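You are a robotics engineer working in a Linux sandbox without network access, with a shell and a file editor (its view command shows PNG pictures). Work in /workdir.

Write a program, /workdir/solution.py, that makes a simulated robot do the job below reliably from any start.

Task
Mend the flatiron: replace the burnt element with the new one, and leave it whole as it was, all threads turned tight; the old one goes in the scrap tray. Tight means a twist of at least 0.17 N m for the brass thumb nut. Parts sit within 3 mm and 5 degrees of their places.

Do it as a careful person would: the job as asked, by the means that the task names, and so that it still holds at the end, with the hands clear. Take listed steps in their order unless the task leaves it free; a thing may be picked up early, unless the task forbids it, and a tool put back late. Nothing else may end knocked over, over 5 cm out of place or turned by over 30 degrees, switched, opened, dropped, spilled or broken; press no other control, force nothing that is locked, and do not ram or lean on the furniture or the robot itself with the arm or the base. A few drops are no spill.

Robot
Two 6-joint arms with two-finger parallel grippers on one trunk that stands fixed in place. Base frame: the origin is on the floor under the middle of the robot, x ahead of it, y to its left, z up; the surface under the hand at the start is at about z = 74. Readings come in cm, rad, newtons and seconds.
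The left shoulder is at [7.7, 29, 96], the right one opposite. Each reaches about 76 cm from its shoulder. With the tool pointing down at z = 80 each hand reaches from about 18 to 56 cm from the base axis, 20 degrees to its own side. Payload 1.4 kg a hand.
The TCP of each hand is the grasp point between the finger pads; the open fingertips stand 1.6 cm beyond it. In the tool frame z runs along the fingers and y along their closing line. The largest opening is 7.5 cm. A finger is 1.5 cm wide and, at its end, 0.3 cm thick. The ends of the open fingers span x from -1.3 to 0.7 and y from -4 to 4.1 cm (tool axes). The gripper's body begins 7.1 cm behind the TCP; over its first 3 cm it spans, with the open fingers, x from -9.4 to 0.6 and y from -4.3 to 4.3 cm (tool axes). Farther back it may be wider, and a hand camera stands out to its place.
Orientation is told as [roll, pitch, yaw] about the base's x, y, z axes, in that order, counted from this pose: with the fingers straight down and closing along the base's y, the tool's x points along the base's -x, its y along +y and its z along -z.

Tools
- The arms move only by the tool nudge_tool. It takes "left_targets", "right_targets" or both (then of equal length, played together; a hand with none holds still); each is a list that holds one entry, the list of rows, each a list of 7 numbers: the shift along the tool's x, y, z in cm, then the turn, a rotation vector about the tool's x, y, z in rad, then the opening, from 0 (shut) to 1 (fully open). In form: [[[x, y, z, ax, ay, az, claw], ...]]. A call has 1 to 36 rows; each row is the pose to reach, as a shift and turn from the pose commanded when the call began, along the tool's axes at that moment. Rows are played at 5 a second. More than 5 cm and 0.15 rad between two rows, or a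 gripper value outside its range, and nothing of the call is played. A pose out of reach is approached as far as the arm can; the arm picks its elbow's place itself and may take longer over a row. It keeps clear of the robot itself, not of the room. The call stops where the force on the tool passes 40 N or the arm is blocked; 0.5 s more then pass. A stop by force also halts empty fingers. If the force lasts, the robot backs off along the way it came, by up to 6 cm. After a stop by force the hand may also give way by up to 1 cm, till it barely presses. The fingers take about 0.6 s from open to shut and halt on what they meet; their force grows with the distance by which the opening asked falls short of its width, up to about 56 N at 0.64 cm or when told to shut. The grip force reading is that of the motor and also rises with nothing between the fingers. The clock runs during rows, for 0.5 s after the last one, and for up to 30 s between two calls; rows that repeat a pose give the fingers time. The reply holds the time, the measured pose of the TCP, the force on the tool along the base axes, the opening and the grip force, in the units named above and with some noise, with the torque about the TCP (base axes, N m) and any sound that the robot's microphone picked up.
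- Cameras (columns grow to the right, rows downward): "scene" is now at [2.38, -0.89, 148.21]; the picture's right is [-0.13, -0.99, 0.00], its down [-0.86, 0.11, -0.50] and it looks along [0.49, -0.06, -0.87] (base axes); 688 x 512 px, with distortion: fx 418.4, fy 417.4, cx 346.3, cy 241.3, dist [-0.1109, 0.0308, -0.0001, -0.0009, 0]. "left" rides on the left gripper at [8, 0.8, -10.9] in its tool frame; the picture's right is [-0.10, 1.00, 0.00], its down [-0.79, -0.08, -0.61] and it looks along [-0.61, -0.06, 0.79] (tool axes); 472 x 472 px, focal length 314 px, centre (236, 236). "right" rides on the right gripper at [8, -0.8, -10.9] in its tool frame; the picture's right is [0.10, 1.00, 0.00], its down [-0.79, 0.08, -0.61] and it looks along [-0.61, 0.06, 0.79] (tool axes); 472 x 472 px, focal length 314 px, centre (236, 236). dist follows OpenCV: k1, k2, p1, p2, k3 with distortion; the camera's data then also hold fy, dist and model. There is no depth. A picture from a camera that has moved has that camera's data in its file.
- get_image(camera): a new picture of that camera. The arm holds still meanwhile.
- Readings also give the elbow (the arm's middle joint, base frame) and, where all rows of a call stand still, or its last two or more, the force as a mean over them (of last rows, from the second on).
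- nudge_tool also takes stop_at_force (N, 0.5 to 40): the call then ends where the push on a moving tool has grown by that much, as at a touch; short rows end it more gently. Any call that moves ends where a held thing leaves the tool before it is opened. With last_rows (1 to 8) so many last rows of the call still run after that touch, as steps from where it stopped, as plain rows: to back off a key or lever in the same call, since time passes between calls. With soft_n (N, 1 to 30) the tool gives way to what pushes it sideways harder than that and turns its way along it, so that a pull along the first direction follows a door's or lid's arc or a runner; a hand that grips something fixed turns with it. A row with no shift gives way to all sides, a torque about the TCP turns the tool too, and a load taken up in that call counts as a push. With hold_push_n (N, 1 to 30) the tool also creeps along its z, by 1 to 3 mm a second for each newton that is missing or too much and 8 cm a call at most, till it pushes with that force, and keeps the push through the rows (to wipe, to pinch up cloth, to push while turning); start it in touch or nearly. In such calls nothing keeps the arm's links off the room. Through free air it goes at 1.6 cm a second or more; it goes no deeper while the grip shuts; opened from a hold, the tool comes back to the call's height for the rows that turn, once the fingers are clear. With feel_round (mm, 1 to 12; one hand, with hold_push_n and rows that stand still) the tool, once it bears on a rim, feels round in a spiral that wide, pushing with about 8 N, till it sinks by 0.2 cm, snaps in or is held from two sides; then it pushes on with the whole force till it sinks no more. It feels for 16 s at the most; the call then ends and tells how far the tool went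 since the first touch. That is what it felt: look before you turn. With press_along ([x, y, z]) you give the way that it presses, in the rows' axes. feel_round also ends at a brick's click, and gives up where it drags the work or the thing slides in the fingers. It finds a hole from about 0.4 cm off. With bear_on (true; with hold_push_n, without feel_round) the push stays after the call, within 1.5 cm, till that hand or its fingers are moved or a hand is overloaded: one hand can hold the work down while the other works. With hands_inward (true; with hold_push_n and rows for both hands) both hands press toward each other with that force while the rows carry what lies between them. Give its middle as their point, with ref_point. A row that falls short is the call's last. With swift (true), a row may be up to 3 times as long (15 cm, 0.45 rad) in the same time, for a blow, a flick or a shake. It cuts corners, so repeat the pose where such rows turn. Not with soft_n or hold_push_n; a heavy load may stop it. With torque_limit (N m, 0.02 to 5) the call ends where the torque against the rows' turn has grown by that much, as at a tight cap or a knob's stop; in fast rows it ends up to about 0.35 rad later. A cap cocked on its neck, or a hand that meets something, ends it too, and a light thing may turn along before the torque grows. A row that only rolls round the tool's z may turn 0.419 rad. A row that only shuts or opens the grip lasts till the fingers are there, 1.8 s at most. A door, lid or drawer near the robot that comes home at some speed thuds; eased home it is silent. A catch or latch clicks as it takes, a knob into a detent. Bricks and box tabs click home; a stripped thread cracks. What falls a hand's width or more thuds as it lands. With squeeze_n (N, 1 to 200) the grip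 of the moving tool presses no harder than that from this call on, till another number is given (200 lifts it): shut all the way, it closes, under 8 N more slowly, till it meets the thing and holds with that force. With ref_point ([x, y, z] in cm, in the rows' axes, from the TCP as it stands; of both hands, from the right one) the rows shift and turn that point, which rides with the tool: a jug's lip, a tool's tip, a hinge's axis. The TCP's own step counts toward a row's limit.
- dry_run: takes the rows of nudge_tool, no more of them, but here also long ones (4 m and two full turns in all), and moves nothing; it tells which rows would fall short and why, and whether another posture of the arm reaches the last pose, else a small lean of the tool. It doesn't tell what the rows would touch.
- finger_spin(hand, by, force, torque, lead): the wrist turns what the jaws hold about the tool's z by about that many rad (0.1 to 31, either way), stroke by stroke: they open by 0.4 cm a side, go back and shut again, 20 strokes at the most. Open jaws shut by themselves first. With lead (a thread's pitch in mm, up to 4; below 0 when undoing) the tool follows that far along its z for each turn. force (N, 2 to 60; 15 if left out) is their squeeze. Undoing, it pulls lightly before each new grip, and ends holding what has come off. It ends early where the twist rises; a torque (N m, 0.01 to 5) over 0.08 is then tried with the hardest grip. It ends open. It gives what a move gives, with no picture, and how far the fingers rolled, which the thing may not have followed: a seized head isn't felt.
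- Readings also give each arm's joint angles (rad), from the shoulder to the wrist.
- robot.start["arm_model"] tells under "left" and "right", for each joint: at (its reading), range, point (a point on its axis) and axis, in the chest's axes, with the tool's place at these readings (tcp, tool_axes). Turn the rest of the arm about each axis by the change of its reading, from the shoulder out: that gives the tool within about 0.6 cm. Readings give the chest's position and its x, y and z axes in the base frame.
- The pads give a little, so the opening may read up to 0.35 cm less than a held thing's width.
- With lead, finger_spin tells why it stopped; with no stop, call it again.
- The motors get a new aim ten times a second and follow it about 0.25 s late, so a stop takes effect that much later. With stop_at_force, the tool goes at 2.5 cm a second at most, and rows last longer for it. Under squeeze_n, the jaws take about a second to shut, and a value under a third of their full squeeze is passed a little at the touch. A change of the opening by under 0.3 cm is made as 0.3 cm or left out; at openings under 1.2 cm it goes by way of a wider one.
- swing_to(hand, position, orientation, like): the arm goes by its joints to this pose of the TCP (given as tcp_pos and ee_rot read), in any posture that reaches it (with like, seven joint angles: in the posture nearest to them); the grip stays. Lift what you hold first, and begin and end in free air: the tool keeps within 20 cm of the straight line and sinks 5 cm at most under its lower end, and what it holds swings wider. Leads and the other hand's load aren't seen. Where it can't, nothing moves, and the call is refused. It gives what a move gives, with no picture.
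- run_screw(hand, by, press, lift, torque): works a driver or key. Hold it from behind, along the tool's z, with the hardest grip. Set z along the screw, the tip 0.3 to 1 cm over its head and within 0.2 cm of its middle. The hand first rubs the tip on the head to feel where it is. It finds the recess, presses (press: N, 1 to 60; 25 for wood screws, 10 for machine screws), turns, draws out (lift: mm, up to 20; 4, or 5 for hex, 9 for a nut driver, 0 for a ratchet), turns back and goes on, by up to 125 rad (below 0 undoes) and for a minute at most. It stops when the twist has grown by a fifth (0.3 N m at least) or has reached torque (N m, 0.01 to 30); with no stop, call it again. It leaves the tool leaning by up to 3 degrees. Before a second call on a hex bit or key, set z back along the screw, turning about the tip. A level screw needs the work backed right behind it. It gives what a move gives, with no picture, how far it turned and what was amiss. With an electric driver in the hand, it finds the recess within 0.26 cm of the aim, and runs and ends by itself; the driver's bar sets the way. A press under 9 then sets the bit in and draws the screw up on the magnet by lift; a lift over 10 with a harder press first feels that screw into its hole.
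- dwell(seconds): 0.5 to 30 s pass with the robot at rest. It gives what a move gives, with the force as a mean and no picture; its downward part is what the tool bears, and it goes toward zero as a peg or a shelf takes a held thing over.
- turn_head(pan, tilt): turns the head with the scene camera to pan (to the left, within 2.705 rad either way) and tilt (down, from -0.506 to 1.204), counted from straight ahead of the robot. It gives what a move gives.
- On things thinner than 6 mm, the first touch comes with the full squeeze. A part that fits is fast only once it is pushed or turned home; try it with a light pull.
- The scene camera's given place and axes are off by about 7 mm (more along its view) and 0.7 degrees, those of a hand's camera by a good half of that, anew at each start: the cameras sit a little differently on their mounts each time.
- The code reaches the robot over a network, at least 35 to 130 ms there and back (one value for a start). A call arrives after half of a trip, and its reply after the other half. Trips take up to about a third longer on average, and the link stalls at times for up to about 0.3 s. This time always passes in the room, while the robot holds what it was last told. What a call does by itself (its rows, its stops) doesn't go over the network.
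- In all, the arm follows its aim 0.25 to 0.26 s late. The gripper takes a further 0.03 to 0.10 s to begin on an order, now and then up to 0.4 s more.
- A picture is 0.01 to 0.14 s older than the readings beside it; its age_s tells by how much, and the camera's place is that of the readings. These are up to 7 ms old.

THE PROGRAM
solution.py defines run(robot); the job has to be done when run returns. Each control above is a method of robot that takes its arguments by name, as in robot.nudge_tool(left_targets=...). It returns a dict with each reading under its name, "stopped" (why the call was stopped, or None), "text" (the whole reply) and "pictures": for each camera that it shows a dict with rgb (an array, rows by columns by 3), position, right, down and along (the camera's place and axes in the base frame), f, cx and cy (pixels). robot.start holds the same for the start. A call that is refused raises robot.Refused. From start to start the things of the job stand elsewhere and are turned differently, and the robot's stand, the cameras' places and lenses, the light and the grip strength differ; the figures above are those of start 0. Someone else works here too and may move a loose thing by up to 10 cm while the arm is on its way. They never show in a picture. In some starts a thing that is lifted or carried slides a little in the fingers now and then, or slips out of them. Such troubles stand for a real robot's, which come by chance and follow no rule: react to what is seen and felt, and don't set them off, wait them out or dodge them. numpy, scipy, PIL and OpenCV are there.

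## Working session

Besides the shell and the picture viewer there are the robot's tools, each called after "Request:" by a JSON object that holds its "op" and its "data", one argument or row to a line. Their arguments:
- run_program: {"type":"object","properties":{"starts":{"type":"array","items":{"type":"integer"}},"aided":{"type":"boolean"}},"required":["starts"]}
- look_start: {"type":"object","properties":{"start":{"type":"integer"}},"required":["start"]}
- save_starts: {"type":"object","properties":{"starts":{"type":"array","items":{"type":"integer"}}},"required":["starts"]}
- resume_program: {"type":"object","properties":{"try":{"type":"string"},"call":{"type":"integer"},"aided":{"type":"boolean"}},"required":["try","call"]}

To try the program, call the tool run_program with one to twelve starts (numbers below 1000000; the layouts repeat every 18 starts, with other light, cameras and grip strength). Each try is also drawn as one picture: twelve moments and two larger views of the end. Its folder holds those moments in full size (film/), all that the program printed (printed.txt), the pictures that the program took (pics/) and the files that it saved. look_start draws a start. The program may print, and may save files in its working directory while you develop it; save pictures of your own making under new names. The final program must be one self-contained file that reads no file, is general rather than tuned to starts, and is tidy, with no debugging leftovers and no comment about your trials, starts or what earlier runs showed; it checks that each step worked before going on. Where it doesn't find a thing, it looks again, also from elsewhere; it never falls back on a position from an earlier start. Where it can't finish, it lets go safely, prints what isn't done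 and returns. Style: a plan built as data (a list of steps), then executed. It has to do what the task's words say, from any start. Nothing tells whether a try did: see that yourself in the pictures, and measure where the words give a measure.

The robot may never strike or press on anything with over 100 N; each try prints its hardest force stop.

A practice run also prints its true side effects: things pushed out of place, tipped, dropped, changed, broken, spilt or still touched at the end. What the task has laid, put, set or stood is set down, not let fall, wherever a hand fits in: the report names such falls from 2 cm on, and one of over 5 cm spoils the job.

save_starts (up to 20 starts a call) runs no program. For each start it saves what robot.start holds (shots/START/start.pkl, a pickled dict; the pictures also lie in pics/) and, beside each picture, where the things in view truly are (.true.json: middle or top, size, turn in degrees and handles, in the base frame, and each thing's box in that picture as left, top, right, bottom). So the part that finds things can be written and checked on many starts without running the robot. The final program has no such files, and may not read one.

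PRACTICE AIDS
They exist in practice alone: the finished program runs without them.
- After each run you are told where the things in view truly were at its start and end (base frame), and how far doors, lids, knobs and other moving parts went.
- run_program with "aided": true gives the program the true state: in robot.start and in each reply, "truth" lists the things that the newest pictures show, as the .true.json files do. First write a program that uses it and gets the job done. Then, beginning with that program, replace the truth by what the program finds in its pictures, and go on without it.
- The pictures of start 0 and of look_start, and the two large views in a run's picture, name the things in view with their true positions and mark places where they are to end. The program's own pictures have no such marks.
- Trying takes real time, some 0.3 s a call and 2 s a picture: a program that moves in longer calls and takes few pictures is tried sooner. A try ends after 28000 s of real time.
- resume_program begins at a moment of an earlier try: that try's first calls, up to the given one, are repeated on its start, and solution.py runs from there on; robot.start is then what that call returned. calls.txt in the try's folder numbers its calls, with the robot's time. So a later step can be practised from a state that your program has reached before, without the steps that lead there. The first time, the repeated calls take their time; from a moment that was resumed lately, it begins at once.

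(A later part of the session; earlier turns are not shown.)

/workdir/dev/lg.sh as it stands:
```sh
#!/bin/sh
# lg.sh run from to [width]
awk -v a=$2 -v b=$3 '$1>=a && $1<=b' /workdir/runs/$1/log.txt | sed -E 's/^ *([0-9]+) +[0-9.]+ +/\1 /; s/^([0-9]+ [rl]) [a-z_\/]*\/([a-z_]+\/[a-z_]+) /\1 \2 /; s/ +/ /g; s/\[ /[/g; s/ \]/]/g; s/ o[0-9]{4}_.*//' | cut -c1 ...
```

```bash
cd /workdir; sh dev/lg.sh 025_start110 560 612 210 | grep -v -E " T (chrome|red|black|brass|burnt|scrap|iron rep|new)" | cut -c1-190
```

```text
560 r dab/jiggle 10 [31.40 -22.26 79.46 y164.9 t[-11.9 2.9]] lag [0.11 0.02 0.76][0.3 -0. 0.4] F [1.0, 0.5, 4.4] tw -0.01 g 2.7 43.6
561 GRASP thermostat d [0. -0.01 0.02][-0.1 0.3 0.] nom [0.39 0.03 -0.23][-1. 0.1 0.4] share [0.78] [30.81 -22.05 77.40 y-105.8 t[0.7 -0.9]]
561 T thermostat [31.2, -22.0, 79.8] -105.0 1 [77.6, 81.9]
561 DEPTH thermostat 0.32 [-0.04 0.00 0.48 y0.1 t[0.6 0.5]]
561 T soleplate [30.7, -22.8, 80.9] -105.0 0 [74.9, 86.9]
561 T thermostat [31.2, -22.0, 79.8] -105.0 1 [77.6, 81.9]
562 r thread_on/dab 2 [30.89 -22.47 80.10 y164.8 t[-13.1 2.5]] lag [-0.33 0.06 -0.29][0.3 0.8 0.1] F [-0.2, 0.2, -1.1] tw -0.01 g 2.7 43.2
563 GRASP thermostat d [0. -0. 0.][0.1 -0.1 -0.2] nom [0.4 0.03 -0.22][-0.9 0. 0.3] share [0.76] [30.32 -22.26 78.08 y-105.6 t[1.8 -0.5]]
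563 T thermostat [30.8, -22.1, 80.4] -105.0 2 [78.2, 82.6]
564 r glide/steer 1 [31.61 -22.43 80.31 y164.3 t[-11.3 2.3]] lag [-0.17 -0.15 -0.12][0.2 0.3 -0.2] F [1.1, -0.4, -1.1] tw -0.02 g 2.7 42.7
565 r glide/steer 1 [31.64 -22.25 80.37 y164.4 t[-11.3 2.4]] lag [-0.03 -0.16 -0.01][0.2 0.1 -0.2] F [-0.6, -0.3, -1.0] tw -0.02 g 2.7 43.3
566 r glide/steer 1 [31.66 -22.15 80.39 y164.4 t[-11.2 2.3]] lag [0.12 -0.11 0.11][0.1 -0.1 -0.3] F [0.4, 0.3, -0.3] tw 0.02 g 2.7 43.1
567 r glide/steer 1 [31.50 -22.16 80.26 y164.4 t[-11.4 2.3]] lag [0.1 -0.1 0.09][0. -0.2 -0.3] F [-0.1, -0.1, 0.5] tw 0.01 g 2.7 43.5
568 r touch_tips/steer 4 [31.58 -22.12 79.48 y164.4 t[-11.2 2.3]] lag [0.22 -0.05 0.63][-0.2 -0.6 -0.3] F [1.1, -0.4, 3.5] tw 0.01 g 2.7 43.3
569 GRASP thermostat d [-0.01 -0.02 0.02][-0.3 0.3 0.4] nom [0.39 0.01 -0.2][-1.2 0.3 0.7] share [0.78] [31.00 -21.95 77.38 y-106.3 t[0.2 -0.4]]
569 T thermostat [31.4, -21.9, 79.8] -105.0 1 [77.6, 81.9]
569 DEPTH thermostat 0.33 [-0.19 0.16 0.47 y-0.5 t[0.3 -0.1]]
569 T soleplate [30.7, -22.8, 80.9] -105.0 0 [74.9, 86.9]
569 T thermostat [31.4, -21.9, 79.8] -105.0 1 [77.6, 81.9]
570 r dab/jiggle 10 [31.62 -22.02 79.47 y164.5 t[-11.2 2.5]] lag [0.1 0.05 0.74][0.2 -0. 0.1] F [-1.0, -0.4, 3.5] tw 0.01 g 2.7 43.3
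571 GRASP thermostat d [-0. 0.02 0.01][-0.1 0. 0.] nom [0.38 0.03 -0.2][-1.3 0.3 0.7] share [0.9] [31.07 -21.84 77.36 y-106.4 t[0.1 -0.8]]
571 T thermostat [31.4, -21.8, 79.8] -105.0 0 [77.6, 81.9]
571 DEPTH thermostat 0.35 [-0.31 0.20 0.45 y-0.6 t[0.7 -0.1]]
571 T soleplate [30.7, -22.8, 80.9] -105.0 0 [74.9, 86.9]
571 T thermostat [31.4, -21.8, 79.8] -105.0 0 [77.6, 81.9]
572 r thread_on/dab 2 [31.25 -22.08 80.31 y164.5 t[-11.8 2.5]] lag [-0.15 -0.03 -0.26][0.2 0.2 -0.2] F [-1.3, -0.5, -0.7] tw 0.0 g 2.7 42.8
573 GRASP thermostat d [0.01 0. -0.02][-0. -0.2 0.1] nom [0.39 0.03 -0.22][-1.3 0.1 0.8] share [0.84] [30.64 -21.87 78.23 y-106.4 t[0.5 -0.6]]
573 T thermostat [31.1, -21.8, 80.5] -105.0 1 [78.3, 82.7]
574 r glide/steer 1 [31.50 -22.20 80.41 y165.2 t[-11.4 1.9]] lag [-0.08 0.15 -0.06][0.2 -0. -0.1] F [-1.5, -0.4, -1.0] tw -0.01 g 2.7 44.0
575 r glide/steer 1 [31.57 -22.28 80.42 y165.0 t[-11.3 2.]] lag [0.08 0.15 0.07][0.2 -0.3 -0.2] F [0.8, 0.6, -1.3] tw -0.05 g 2.7 43.0
576 r glide/steer 1 [31.39 -22.28 80.31 y165.1 t[-11.6 2.1]] lag [0.04 0.17 0.08][0.3 -0.2 -0.1] F [-0.7, 0.2, -0.7] tw 0.01 g 2.7 43.2
577 r touch_tips/steer 4 [31.53 -22.33 79.47 y165.1 t[-11.5 2.]] lag [0.19 0.15 0.61][0.4 -0.3 0.] F [0.1, -1.4, 3.3] tw 0.0 g 2.7 42.9
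578 GRASP thermostat d [-0.4 0.03 -0.04][0.6 -0.9 -1.1] nom [-0.01 0.06 -0.26][-0.7 -0.8 -0.3] share [0.69 0.63 0.62 0.68 0.66 0.68 0.94] [31.38 -22.25 77.35 y-104.6 t[-0.7 0.3]]
578 T thermostat [31.4, -22.1, 79.8] -104.0 1 [77.6, 81.9]
578 DEPTH thermostat 0.36 [-0.00 0.61 0.44 y1.2 t[-0.2 -1.2]]
578 T soleplate [30.7, -22.8, 80.9] -105.0 0 [74.9, 86.9]
578 T thermostat [31.4, -22.1, 79.8] -104.0 1 [77.6, 81.9]
579 r dab/jiggle 10 [31.59 -22.23 79.46 y164.9 t[-11.3 2.3]] lag [0.08 0.08 0.74][0.2 0. -0.1] F [0.8, -0.7, 4.9] tw 0.01 g 2.7 43.4
580 GRASP thermostat d [-0.06 0. 0.04][0.2 -1.2 -0.2] nom [-0.07 0.06 -0.22][-0.5 -2. -0.5] share [0.54 0.52 0.78 0.7 0.74 0.5 0.92] [31.46 -22.15 77.27 y-104.4 t[-1.8 0.4]]
580 T thermostat [31.4, -21.9, 79.8] -104.0 1 [77.6, 81.9]
580 DEPTH thermostat 0.44 [-0.11 0.66 0.36 y1.4 t[-0. -2.3]]
580 T soleplate [30.7, -22.8, 80.9] -105.0 0 [74.9, 86.9]
580 T thermostat [31.4, -21.9, 79.8] -104.0 1 [77.6, 81.9]
581 r thread_on/dab 2 [31.04 -22.43 80.32 y165.1 t[-12.5 1.8]] lag [-0.31 0.01 -0.31][0. 0.7 -0.] F [0.2, 0.4, -0.6] tw 0.05 g 2.7 43.5
582 GRASP thermostat d [-0.27 0.11 0.42][0.2 -1.2 -0.1] nom [-0.34 0.16 0.2][-0.3 -3.2 -0.7] share [0.67 0.55 0.79 0.76 0.68 0.66 0.58 0.47 0.59 0.83 0.76 0.73 0.64 0.64 0.59 0.72 0.66 0.62]
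582 T thermostat [30.9, -22.1, 80.5] -104.0 1 [78.4, 82.7]
583 r glide/steer 1 [30.85 -22.30 80.97 y164.0 t[-13.8 3.4]] lag [-0.1 0.05 -0.09][-0.2 0.1 0.3] F [-0.9, 0.0, 0.1] tw -0.01 g 2.7 42.3
584 r glide/steer 1 [30.88 -22.26 80.96 y163.8 t[-13.8 3.8]] lag [0.1 0.08 0.02][-0.1 -0.3 0.4] F [0.3, -0.1, -0.5] tw 0.03 g 2.7 43.2
585 r glide/steer 1 [30.59 -22.34 80.86 y163.5 t[-14.2 3.8]] lag [0. 0.01 0.03][-0.2 -0.3 0.4] F [0.7, 0.2, -0.3] tw 0.0 g 2.7 43.3
586 r touch_tips/steer 4 [30.67 -22.24 79.59 y163.4 t[-14.3 4.]] lag [0.07 0.06 0.12][-0. -0.4 0.2] F [-0.8, -0.3, 0.4] tw 0.02 g 2.7 43.5
587 GRASP thermostat d [-0.01 -0.02 -0.05][0.1 -1.2 -0.] nom [-0.35 0.15 0.14][-0.2 -4.4 -0.7] share [0.84] [30.63 -22.05 77.02 y-106.1 t[-0.9 -0.]]
587 T thermostat [30.6, -22.0, 79.9] -106.0 3 [77.6, 82.1]
587 DEPTH thermostat 0.69 [0.01 -0.16 0.11 y-0.3 t[0.2 -1.3]]
587 T soleplate [30.7, -22.8, 80.9] -105.0 0 [74.9, 86.9]
587 T thermostat [30.6, -22.0, 79.9] -106.0 3 [77.6, 82.1]
588 r lower/steer 2 [30.67 -22.24 79.54 y163.3 t[-15.5 4.]] lag [0.01 0.07 0.77][-0.3 -0.4 -0.1] F [-0.2, 0.0, 4.0] tw 0.01 g 2.7 43.5
588 LOWER thermostat [0.05 -0.01 -0.01 y-0.1 t[-0.3 0.]]
588 T soleplate [30.7, -22.8, 80.9] -105.0 0 [74.9, 86.9]
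588 T thermostat [30.6, -22.0, 79.8] -106.0 4 [77.6, 82.1]
589 r put_on/let_go 1 [30.67 -22.26 79.59 y163.2 t[-15.6 3.9]] lag [0. -0.02 0.04][-0.1 0. -0.] F [1.1, -0.2, 0.4] tw 0.03 g 2.7 43.2
590 r let_go/set_fingers 1 [30.67 -22.26 79.58 y163.2 t[-15.5 3.9]] lag [-0. -0.02 0.03][-0.1 0. -0.] F [0.0, -0.4, -0.5] tw 0.0 g 4.4 0.0
591 r glide/steer 3 [30.51 -22.27 81.55 y163.2 t[-15.7 3.9]] lag [-0.16 -0.03 -0.33][-0.1 0.1 -0.] F [-1.5, -0.5, -1.0] tw -0.03 g 4.4 0.0
592 r glide/steer 3 [30.63 -22.23 84.36 y163.1 t[-15.9 3.9]] lag [-0.2 -0. -0.19][-0. 0.5 -0.1] F [-0.3, -0.1, -1.1] tw 0.04 g 4.4 0.1
593 r glide/steer 3 [30.77 -22.21 86.64 y163.2 t[-15.5 4.]] lag [-0.09 0.04 -0.1][0.1 0.4 -0.1] F [1.3, 0.8, 0.2] tw -0.01 g 4.4 0.1
594 r glide/steer 3 [30.60 -22.28 88.80 y163.3 t[-15.6 3.9]] lag [-0.16 0.02 -0.19][0.1 0.5 0.] F [0.4, 0.1, -0.4] tw -0.01 g 4.4 0.0
595 r glide/steer 3 [30.69 -22.26 91.15 y163.2 t[-15.5 3.9]] lag [-0.13 0.02 -0.24][0.1 0.4 0.] F [-0.8, 0.8, -0.2] tw 0.0 g 4.4 0.1
596 r put_on/snapshot 1 [30.68 -22.25 91.19 y163.2 t[-15.6 3.9]] lag [-0.14 0.03 -0.2][0.1 0.5 0.] F [-0.5, 0.2, -1.0] tw 0.0 g 4.4 0.0
597 SEE soleplate True [30.54 -22.97 75.05 y-105.8 t[0.4 -0.3]] d [0.03 0.07 0.04][0.1 -0. 0.] score [0.73 0.62 0.61] share [0.95 0.54 0.58 0.95 0.95] view [0.94 0.93 0.95 0.94 0.94] 0.3s
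597 T soleplate [30.7, -22.8, 80.9] -105.0 0 [74.9, 86.9]
597 SITS thermostat False [-0.4 -0.11 0.26][0. -0. -0.] 1.0 1.0
597 T soleplate [30.7, -22.8, 80.9] -105.0 0 [74.9, 86.9]
597 T thermostat [30.5, -22.0, 79.7] -107.0 0 [77.6, 81.9]
597 TROUBLE the thermostat doesn't sit right
597 RECOVER
597 T soleplate [30.7, -22.8, 80.9] -105.0 0 [74.9, 86.9]
597 T pressure plate [30.5, -23.8, 76.8] -105.0 0 [76.0, 77.6]
597 T thermostat [30.5, -22.0, 79.7] -107.0 0 [77.6, 81.9]
598 r travel/swing 7 [26.93 -41.88 99.81 y151.7 t[7.7 -4.2]] lag [-0.07 0.12 -0.19][0.4 0.8 0.3] F [0.9, 0.8, 0.2] tw -0.01 g 4.4 0.0
601 r travel/swing 7 [33.36 -21.28 95.01 y-179.3 t[-6.9 10.6]] lag [-0.1 -0.19 -0.04][-0. -0.2 0.] F [-1.4, -0.9, 0.4] tw -0.01 g 4.4 0.0
602 r views/snapshot 1 [33.37 -21.27 95.00 y-179.3 t[-6.7 10.6]] lag [-0.09 -0.18 -0.05][-0. -0.3 0.] F [-1.4, -0.3, -0.2] tw -0.03 g 4.4 0.0
604 r travel/swing 4 [33.42 -14.94 92.05 y169.1 t[-5. -2.1]] lag [-0.09 -0.18 0.06][0.4 0. 0.1] F [0.6, 0.5, 0.2] tw -0.01 g 4.4 0.1
605 r views/snapshot 1 [33.37 -14.87 92.07 y169.2 t[-5. -2.1]] lag [-0.14 -0.11 0.08][0.4 0. 0.2] F [-0.7, 0.5, -0.4] tw 0.02 g 4.4 0.1
606 SEE soleplate True [30.57 -22.98 75.05 y-105.5 t[0.4 -0.2]] d [0.03 -0.01 -0.][-0.1 0. 0.3] score [0.87 0.68 0.67] share [0.96 0.48 0.5 0.96 0.93] view [1. 1. 1. 1. 1.] 0.3s
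606 T soleplate [30.7, -22.8, 80.9] -105.0 0 [74.9, 86.9]
606 SITS thermostat True [-0.13 -0.11 -0.18][0. -0. -0.] 0.49 1.0
606 T soleplate [30.7, -22.8, 80.9] -105.0 0 [74.9, 86.9]
606 T thermostat [30.5, -22.0, 79.7] -107.0 0 [77.6, 81.9]
606 STEP 18 put on the cover 1784
607 r travel/swing 13 [30.91 -22.01 91.26 y-105.8 t[-0.6 -0.1]] lag [0.03 0.03 0.01][-0.3 0.2 -0.2] F [0.2, 0.6, -0.2] tw -0.02 g 4.4 0.1
608 r glance/snapshot 1 [30.90 -22.01 91.26 y-105.8 t[-0.6 -0.1]] lag [0.02 0.03 0.01][-0.3 0.2 -0.2] F [0.5, 0.7, 0.3] tw 0.0 g 4.4 0.1
609 SEE soleplate True [30.79 -23.12 74.99 y-105.9 t[0.2 -0.3]] d [0.22 -0.14 -0.06][0.1 -0.1 -0.3] score [0.72 0.63 0.59] share [0.97 0.52 0.43 0.97 0.97] view [0.87 0.87 0.87 0.87 0.87] 0.
609 T soleplate [30.7, -22.8, 80.9] -105.0 0 [74.9, 86.9]
609 TAKE right cover 3.1 0 2.5
610 r travel/swing 10 [28.30 -43.71 84.84 y-163.8 t[-0.2 0.2]] lag [-0.07 0.21 0.1][0.2 0.1 0.7] F [-1.3, 1.0, 0.5] tw 0.04 g 6.2 0.1
611 r glance/snapshot 1 [28.28 -43.73 84.82 y-163.9 t[-0.3 0.2]] lag [-0.1 0.2 0.08][0.2 0.2 0.6] F [-0.3, 1.0, -1.4] tw 0.0 g 6.2 0.0
612 SEE cover True [27.38 -44.17 74.95 y-164.6 t[0.2 -0.]] d [-0.03 0.02 0.01][-0. 0.1 -0.] score [0.46 0.4 0.39] share [0.87 0.31 0.46 0.87 0.87] view [0.81 0.82 0.83 0.81 0.81] 0.1s
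```

```bash
cd /workdir; for s in 109 110 121 122 124; do echo == $s; grep -E -A2 "DEPTH thermostat|LOWER thermostat|SITS thermostat" runs/025_start$s/log.txt | grep -v -E "T soleplate|^--" | awk '{ $2=""; print }' | paste - - | cut -c1-170 | head -24; done
```

```text
== 109
489  SITS thermostat True [-0.05 0.07 -0.24][-0. 0. 0.] 1.0 1.0 o0489_sits_thermostat	489  T thermostat [29.8, -18.5, 78.9] -105.0 0 [76.8, 81.1]
511  SITS thermostat True [-0.07 0.07 -0.1 ][-0. -0. -0.] 0.87 1.0 o0511_sits_thermostat	511  T thermostat [29.8, -18.5, 78.9] -105.0 0 [76.8, 81.1]
532  SITS thermostat True [-0.04 0.02 -0.1 ][0. 0. 0.] 0.99 1.0 o0532_sits_thermostat	532  T thermostat [29.8, -18.5, 78.9] -105.0 0 [76.8, 81.1]
553  SITS thermostat True [-0.06 0.09 -0.26][-0. 0. 0.] 0.86 1.0 o0553_sits_thermostat	553  T thermostat [29.8, -18.5, 78.9] -105.0 0 [76.8, 81.1]
574  SITS thermostat True [-0.06 0.07 -0.08][-0. 0. -0.] 0.99 1.0 o0574_sits_thermostat	574  T thermostat [29.8, -18.5, 78.9] -105.0 0 [76.8, 81.1]
596  SITS thermostat True [-0.1 0.05 0.09][-0. -0. 0.] 0.85 1.0 o0596_sits_thermostat	596  T thermostat [29.8, -18.5, 78.9] -105.0 0 [76.8, 81.1]
618  SITS thermostat True [-0.08 0. -0.04][0. 0. 0.] 0.95 1.0 o0618_sits_thermostat	618  T thermostat [29.8, -18.6, 78.9] -105.0 0 [76.8, 81.1]
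639  SITS thermostat True [-0.08 -0.04 -0.18][-0. 0. 0.] 0.74 1.0 o0639_sits_thermostat	639  T thermostat [29.8, -18.6, 78.9] -105.0 0 [76.8, 81.1]
662  LOWER thermostat [-0.09 0.06 -0.09 y-0.0 t[ 0. -0.1]]	662  T thermostat [28.3, -2.0, 77.1] -101.0 3 [74.9, 79.3]
690  DEPTH thermostat 0.04 [-0.07 0.16 0.76 y0.4 t[-0.1 -0.6]]	690  T thermostat [29.9, -18.6, 79.8] -105.0 1 [77.6, 82.0]
692  DEPTH thermostat 0.07 [-0.16 0.28 0.73 y0.9 t[-0.1 -0.7]]	692  T thermostat [30.0, -18.6, 79.8] -105.0 1 [77.6, 82.0]
698  DEPTH thermostat 0.62 [0.03 0.03 0.18 y-0.2 t[-0. -0.6]]	698  T thermostat [29.8, -18.6, 79.2] -105.0 2 [77.0, 81.4]
699  LOWER thermostat [-0.06 0.06 0.08 y0.2 t[-0.1 -0.3]]	699  T thermostat [29.8, -18.6, 79.2] -105.0 1 [77.0, 81.4]
708  SITS thermostat True [ 0.02 -0.04 -0.21][ 0. 0. -0.] 1.0 1.0 o0708_sits_thermostat	708  T thermostat [29.8, -18.6, 78.9] -105.0 0 [76.8, 81.1]
== 110
514  SITS thermostat True [ 0.1 0.06 -0.21][-0. 0. 0.] 1.0 1.0 o0514_sits_thermostat	514  T thermostat [31.0, -21.8, 78.9] -105.0 0 [76.8, 81.1]
535  LOWER thermostat [-0.05 -0.03 -0.34 y-0.2 t[0.1 0.2]]	535  T thermostat [39.3, 5.8, 77.1] -145.0 0 [74.9, 79.2]
559  DEPTH thermostat 0.3 [0.04 -0.04 0.50 y-0.1 t[0.2 0.2]]	559  T thermostat [31.2, -22.0, 79.8] -105.0 1 [77.6, 81.9]
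561  DEPTH thermostat 0.32 [-0.04 0.00 0.48 y0.1 t[0.6 0.5]]	561  T thermostat [31.2, -22.0, 79.8] -105.0 1 [77.6, 81.9]
569  DEPTH thermostat 0.33 [-0.19 0.16 0.47 y-0.5 t[ 0.3 -0.1]]	569  T thermostat [31.4, -21.9, 79.8] -105.0 1 [77.6, 81.9]
571  DEPTH thermostat 0.35 [-0.31 0.20 0.45 y-0.6 t[ 0.7 -0.1]]	571  T thermostat [31.4, -21.8, 79.8] -105.0 0 [77.6, 81.9]
578  DEPTH thermostat 0.36 [-0.00 0.61 0.44 y1.2 t[-0.2 -1.2]]	578  T thermostat [31.4, -22.1, 79.8] -104.0 1 [77.6, 81.9]
580  DEPTH thermostat 0.44 [-0.11 0.66 0.36 y1.4 t[-0. -2.3]]	580  T thermostat [31.4, -21.9, 79.8] -104.0 1 [77.6, 81.9]
587  DEPTH thermostat 0.69 [0.01 -0.16 0.11 y-0.3 t[ 0.2 -1.3]]	587  T thermostat [30.6, -22.0, 79.9] -106.0 3 [77.6, 82.1]
588  LOWER thermostat [0.05 -0.01 -0.01 y-0.1 t[-0.3 0. ]]	588  T thermostat [30.6, -22.0, 79.8] -106.0 4 [77.6, 82.1]
597  SITS thermostat False [-0.4 -0.11 0.26][ 0. -0. -0.] 1.0 1.0 o0597_sits_thermostat	597  T thermostat [30.5, -22.0, 79.7] -107.0 0 [77.6, 81.9]
606  SITS thermostat True [-0.13 -0.11 -0.18][ 0. -0. -0.] 0.49 1.0 o0606_sits_thermostat	606  T thermostat [30.5, -22.0, 79.7] -107.0 0 [77.6, 81.9]
== 121
513  SITS thermostat True [ 0.13 0.05 -0.2 ][-0. 0. -0.] 1.0 1.0 o0513_sits_thermostat	513  T thermostat [28.8, -32.5, 78.9] -115.0 0 [76.8, 81.1]
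536  SITS thermostat True [ 0.12 0.01 -0.15][-0. 0. 0.] 0.87 1.0 o0536_sits_thermostat	536  T thermostat [28.8, -32.6, 78.9] -115.0 0 [76.8, 81.1]
562  LOWER thermostat [0.08 0.19 -0.01 y0.1 t[-0.3 -0.2]]	562  T thermostat [39.3, -2.9, 77.1] -13.0 3 [74.9, 79.3]
587  DEPTH thermostat 0.09 [0.03 -0.01 0.71 y0.0 t[-0.4 -0.1]]	587  T thermostat [28.6, -32.6, 79.8] -115.0 2 [77.6, 82.0]
589  DEPTH thermostat 0.12 [-0.01 -0.06 0.68 y0.1 t[-0.4 -0. ]]	589  T thermostat [28.5, -32.4, 79.8] -115.0 1 [77.6, 82.0]
595  DEPTH thermostat 0.15 [-0.11 0.07 0.65 y-0.2 t[-0.2 -0.1]]	595  T thermostat [28.8, -32.5, 79.7] -115.0 2 [77.5, 82.0]
597  DEPTH thermostat 0.2 [-0.21 0.14 0.60 y0.1 t[-0.2 -0.2]]	597  T thermostat [28.8, -32.5, 79.7] -115.0 2 [77.5, 82.0]
604  DEPTH thermostat 0.12 [-0.02 -0.16 0.68 y0.1 t[ 0.3 -0.1]]	604  T thermostat [28.5, -32.5, 79.8] -115.0 2 [77.6, 82.0]
606  DEPTH thermostat 0.15 [0.01 -0.14 0.65 y0.0 t[ 0.1 -0. ]]	606  T thermostat [28.5, -32.5, 79.8] -115.0 2 [77.6, 82.0]
612  DEPTH thermostat 0.14 [0.11 0.28 0.66 y-0.2 t[-0.3 -0.4]]	612  T thermostat [28.8, -32.8, 79.8] -115.0 2 [77.6, 82.0]
614  DEPTH thermostat 0.19 [0.08 0.32 0.61 y-0.3 t[-0.4 -0.2]]	614  T thermostat [28.8, -32.7, 79.8] -115.0 2 [77.6, 82.0]
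621  DEPTH thermostat 0.14 [0.13 0.18 0.66 y-0.3 t[ 0.1 -0.5]]	621  T thermostat [28.7, -32.8, 79.8] -114.0 3 [77.6, 82.1]
623  DEPTH thermostat 0.14 [0.15 0.15 0.66 y-0.5 t[-0.2 -0.2]]	623  T thermostat [28.7, -32.7, 79.8] -115.0 3 [77.6, 82.1]
633  DEPTH thermostat 0.21 [0.18 -0.30 0.59 y0.2 t[-0.4 0.2]]	633  T thermostat [28.2, -32.6, 79.8] -114.0 3 [77.6, 82.1]
635  DEPTH thermostat 0.21 [0.17 -0.33 0.59 y0.3 t[-0.9 0.6]]	635  T thermostat [28.2, -32.5, 79.8] -114.0 3 [77.6, 82.0]
641  DEPTH thermostat 0.2 [0.15 0.27 0.60 y-0.2 t[ 0.2 -1.3]]	641  T thermostat [28.7, -32.8, 79.8] -114.0 4 [77.5, 82.1]
643  DEPTH thermostat 0.68 [0.13 0.21 0.12 y-0.4 t[ 0.1 -1.3]]	643  T thermostat [28.7, -32.6, 79.3] -114.0 4 [77.0, 81.5]
644  LOWER thermostat [0.00 0.10 0.01 y-0.3 t[-0.1 -0.3]]	644  T thermostat [28.7, -32.7, 79.3] -114.0 3 [77.0, 81.5]
653  SITS thermostat True [ 0.11 -0.07 -0.16][-0. 0. 0.] 1.0 1.0 o0653_sits_thermostat	653  T thermostat [28.7, -32.7, 78.9] -115.0 0 [76.8, 81.1]
== 122
490  SITS thermostat True [-0.03 0.09 -0.19][-0. 0. -0.] 1.0 1.0 o0490_sits_thermostat	490  T thermostat [25.3, -22.5, 78.9] -120.0 0 [76.8, 81.1]
511  SITS thermostat True [-0.09 0.08 0.12][0. 0. 0.] 1.0 1.0 o0511_sits_thermostat	511  T thermostat [25.3, -22.6, 78.9] -120.0 0 [76.8, 81.1]
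532  SITS thermostat True [-0.07 0.02 0.05][0. 0. 0.] 0.94 1.0 o0532_sits_thermostat	532  T thermostat [25.2, -22.6, 78.9] -120.0 0 [76.8, 81.1]
558  SITS thermostat True [-0.05 0.01 -0.12][0. 0. 0.] 1.0 1.0 o0558_sits_thermostat	558  T thermostat [25.2, -22.6, 78.9] -120.0 0 [76.8, 81.1]
579  SITS thermostat True [-0.06 0. -0.29][-0. -0. 0.] 0.83 1.0 o0579_sits_thermostat	579  T thermostat [25.2, -22.6, 78.9] -120.0 0 [76.8, 81.1]
601  LOWER thermostat [-0.00 -0.12 0.06 y0.2 t[0.1 0.3]]	601  T thermostat [49.8, -10.5, 77.1] -172.0 2 [74.9, 79.3]
631  DEPTH thermostat 0.08 [-0.01 0.05 0.72 y-0.8 t[ 0.7 -0.3]]	631  T thermostat [25.3, -22.7, 79.7] -121.0 4 [77.4, 81.9]
633  DEPTH thermostat 0.47 [0.03 -0.08 0.33 y-0.5 t[0.9 0. ]]	633  T thermostat [25.2, -22.6, 79.3] -121.0 4 [77.1, 81.5]
634  LOWER thermostat [-0.02 0.10 0.25 y-0.6 t[0.5 0.3]]	634  T thermostat [25.2, -22.6, 79.2] -121.0 3 [77.0, 81.4]
643  SITS thermostat True [-0.02 -0.02 -0.22][ 0. 0. -0.] 1.0 1.0 o0643_sits_thermostat	643  T thermostat [25.2, -22.6, 78.9] -121.0 0 [76.8, 81.1]
== 124
509  SITS thermostat True [-0.04 0.02 -0.18][-0. 0. -0.] 1.0 1.0 o0509_sits_thermostat	509  T thermostat [30.0, -29.3, 78.9] -90.0 0 [76.8, 81.1]
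529  LOWER thermostat [0.04 0.04 0.14 y-0.1 t[ 0.2 -0. ]]	529  T thermostat [38.4, -54.5, 77.1] -163.0 2 [74.9, 79.3]
557  DEPTH thermostat 0.11 [-0.03 0.28 0.69 y0.1 t[ 0.1 -0.9]]	557  T thermostat [30.2, -29.2, 79.7] -90.0 2 [77.5, 81.9]
559  DEPTH thermostat 0.1 [-0.17 0.15 0.70 y-0.0 t[ 0.3 -0.1]]	559  T thermostat [30.0, -29.1, 79.8] -90.0 2 [77.6, 82.0]
565  DEPTH thermostat 0.11 [0.08 0.15 0.69 y-0.0 t[-0.2 -0.9]]	565  T thermostat [30.0, -29.3, 79.8] -90.0 3 [77.6, 82.0]
567  DEPTH thermostat 0.18 [-0.00 0.28 0.62 y0.2 t[-0.2 -1.4]]	567  T thermostat [30.1, -29.3, 79.7] -90.0 3 [77.5, 81.9]
574  DEPTH thermostat 0.19 [-0.09 0.07 0.61 y0.3 t[-0. -1.2]]	574  T thermostat [29.9, -29.3, 79.6] -90.0 6 [77.3, 81.9]
576  DEPTH thermostat 0.6 [-0.07 -0.01 0.20 y0.4 t[-0.5 -2.3]]	576  T thermostat [29.8, -29.2, 79.1] -90.0 6 [76.9, 81.4]
577  LOWER thermostat [-0.09 -0.01 0.09 y0.2 t[-0.1 -0.1]]	577  T thermostat [29.9, -29.2, 79.2] -90.0 3 [76.9, 81.4]
586  SITS thermostat True [ 0.06 -0.02 -0.19][-0. 0. 0.] 1.0 1.0 o0586_sits_thermostat	586  T thermostat [29.9, -29.2, 78.9] -90.0 0 [76.8, 81.1]
```

```bash
cd /workdir; sh dev/lg.sh 025_start110 518 560 210 | grep -v -E " T (chrome|red|black|brass|burnt|scrap|iron rep|new)|glide/steer" | cut -c1-190
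```

```text
524 r grip/set_fingers 1 [31.02 -22.08 79.44 y164.3 t[-11.6 3.2]] lag [0.08 0.07 0.16][-0. 0. 0.1] F [0.4, 0.0, -0.5] tw 0.0 g 2.7 46.2
525 r take/lift 1 [30.91 -22.09 79.53 y164.3 t[-11.7 3.2]] lag [-0.11 -0.02 -0.21][-0. 0.2 0.] F [-1.1, 0.1, -2.2] tw 0.02 g 2.7 45.8
528 GRASP thermostat d [-0.32 0.04 0.41][0. -0.2 -0.3] nom [-0.34 0.04 0.45][-0.1 -0.4 -0.4] share [0.55 0.58 0.6 0.7 0.62 0.61 0.54 0.69 0.65 0.9] [30.92 -22.00 79.61 y-105.5 t[0. -0.3]]
528 T thermostat [31.0, -21.9, 82.0] -105.0 0 [79.8, 84.1]
529 r set_down/travel 5 [30.90 -22.06 92.16 y164.2 t[-11.6 3.2]] lag [-0.15 -0.01 -0.31][-0.1 0.3 -0.1] F [-1.4, 0.1, -0.8] tw -0.01 g 2.7 45.8
530 r travel/swing 17 [39.72 5.34 80.95 y124.4 t[-6.5 9.6]] lag [0.1 -0.18 0.11][-0. -0.3 0.1] F [-0.6, -1.2, -0.6] tw 0.03 g 2.7 45.6
531 GRASP thermostat d [0.01 -0.01 -0.04][-0.1 -0.1 0.1] nom [-0.32 0.03 0.41][-0.2 -0.5 -0.3] share [1.] [39.72 5.47 78.08 y-145.3 t[-0.6 -0.1]]
531 T thermostat [39.4, 5.6, 80.5] -145.0 0 [78.3, 82.7]
532 r lower/steer 3 [39.64 5.50 79.52 y124.4 t[-7.3 9.4]] lag [0.07 -0.07 0.28][-0.2 -0.2 0.2] F [1.3, 0.6, -0.4] tw -0.02 g 2.7 46.2
533 r lower/steer 3 [39.79 5.60 78.02 y124.4 t[-6.9 9.7]] lag [0.23 0. 0.31][-0.2 -0.2 0.2] F [-0.4, 0.5, 0.4] tw 0.01 g 2.7 46.2
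534 r lower/steer 2 [39.67 5.54 77.48 y124.5 t[-6.9 9.8]] lag [0.26 0.02 0.47][0. -0.3 0.3] F [-0.4, -0.5, 0.8] tw -0.03 g 2.7 45.9
535 r lower/steer 2 [39.66 5.57 77.46 y124.2 t[-7. 9.9]] lag [0.29 0.07 1.15][0.2 -0.3 0.1] F [0.4, -0.8, 3.1] tw 0.0 g 2.7 46.1
535 LOWER thermostat [-0.05 -0.03 -0.34 y-0.2 t[0.1 0.2]]
535 T soleplate [30.7, -22.8, 80.9] -105.0 0 [74.9, 86.9]
535 T thermostat [39.3, 5.8, 77.1] -145.0 0 [74.9, 79.2]
536 r set_down/let_go 1 [39.64 5.55 77.51 y124.2 t[-7. 9.9]] lag [-0.02 -0.01 0.05][-0. -0. -0.1] F [-1.7, -0.8, -0.3] tw -0.01 g 2.7 45.1
537 r let_go/set_fingers 1 [39.66 5.56 77.53 y124.2 t[-7. 9.9]] lag [-0. -0. 0.07][0. 0. 0.] F [-0.6, -0.6, 0.7] tw -0.02 g 4.4 0.0
539 STEP 17 put on the thermostat 1642
539 TAKE right thermostat 1.6 0.2 2.5
540 r travel/swing 2 [39.68 5.54 82.52 y124.6 t[-6.8 9.7]] lag [-0.09 0.15 0.01][0.2 0.3 0.1] F [1.4, 0.6, -0.1] tw 0.0 g 4.4 0.1
541 r glance/snapshot 1 [39.69 5.55 82.52 y124.6 t[-6.8 9.7]] lag [-0.08 0.16 0.01][0.2 0.3 0.1] F [0.5, -0.1, -0.4] tw -0.05 g 4.4 0.1
542 SEE thermostat True [39.75 5.67 74.62 y-145.5 t[0.1 -0.2]] d [0.1 0.11 0.01][-0. 0. -0.] score [0.9 0.53 0.52] share [1. 0.65 0.74 1. 1.] view [1. 1. 1. 1. 1.] 0.1s
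542 T thermostat [39.3, 5.8, 77.0] -145.0 0 [74.9, 79.2]
547 r grip/set_fingers 1 [39.70 5.37 76.76 y124.5 t[-6.9 9.2]] lag [-0.11 0.15 0.25][0.2 -0.1 0.2] F [-0.2, 0.2, 0.4] tw 0.0 g 2.7 43.9
548 r take/lift 1 [39.65 5.29 76.92 y124.4 t[-7.2 9.1]] lag [-0.05 -0.08 -0.15][-0.1 0.3 -0.] F [2.1, 1.6, -0.3] tw -0.03 g 2.7 42.8
551 GRASP thermostat d [-0.03 0.01 -0.04][-0. -0.2 -0.1] nom [0.05 0.03 -0.32][-0.5 -0.1 -0.] share [1.] [39.70 5.66 77.68 y-145.6 t[-0.2 -0.1]]
551 T thermostat [39.3, 5.8, 79.9] -145.0 0 [77.8, 82.1]
552 r hover_over_seat/travel 1 [39.75 5.47 81.02 y124.6 t[-6.8 9.3]] lag [-0.09 -0.08 -0.41][-0.2 0.4 -0.1] F [-0.1, -0.6, -1.6] tw -0.02 g 2.7 43.4
553 r travel/swing 16 [31.06 -21.90 91.57 y164.4 t[-11.9 2.9]] lag [0.03 0.21 -0.11][0.1 0.3 0.] F [-0.4, -0.1, -0.1] tw 0.04 g 2.7 43.2
554 r hover_over_seat/travel 4 [31.10 -21.91 84.32 y164.4 t[-11.2 3.]] lag [0.06 0.2 0.25][0.2 -0.4 -0.] F [0.5, 0.5, 0.1] tw -0.02 g 2.7 43.1
555 GRASP thermostat d [0.34 0. 0.08][-0.3 -0.3 0.4] nom [0.39 0.03 -0.25][-0.9 -0.5 0.4] share [0.82] [30.54 -21.70 82.26 y-106.3 t[-0.5 -0.7]]
555 T thermostat [30.9, -21.6, 84.6] -105.0 0 [82.4, 86.7]
555 SEE soleplate True [30.50 -23.04 75.01 y-105.8 t[0.4 -0.2]] d [-0.02 -0.06 -0.06][-0. 0. -0.2] score [0.65 0.57 0.5] share [0.92 0.53 0.45 0.92 0.92] view [0.9 0.91 0.9 0.9 0.9] 0.2s
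555 T soleplate [30.7, -22.8, 80.9] -105.0 0 [74.9, 86.9]
558 r touch_tips/steer 4 [31.33 -22.31 79.48 y164.7 t[-12. 2.6]] lag [0.1 0.23 0.81][0.4 -0.5 -0.1] F [0.0, -0.3, 3.9] tw -0.03 g 2.7 43.1
559 GRASP thermostat d [0.01 0.01 -0.][-0. 0.2 -0.] nom [0.39 0.04 -0.25][-0.9 -0.2 0.4] share [0.74] [30.74 -22.11 77.41 y-105.9 t[0.5 -0.4]]
559 T thermostat [31.2, -22.0, 79.8] -105.0 1 [77.6, 81.9]
559 DEPTH thermostat 0.3 [0.04 -0.04 0.50 y-0.1 t[0.2 0.2]]
559 T soleplate [30.7, -22.8, 80.9] -105.0 0 [74.9, 86.9]
559 T thermostat [31.2, -22.0, 79.8] -105.0 1 [77.6, 81.9]
560 r dab/jiggle 10 [31.40 -22.26 79.46 y164.9 t[-11.9 2.9]] lag [0.11 0.02 0.76][0.3 -0. 0.4] F [1.0, 0.5, 4.4] tw -0.01 g 2.7 43.6
```

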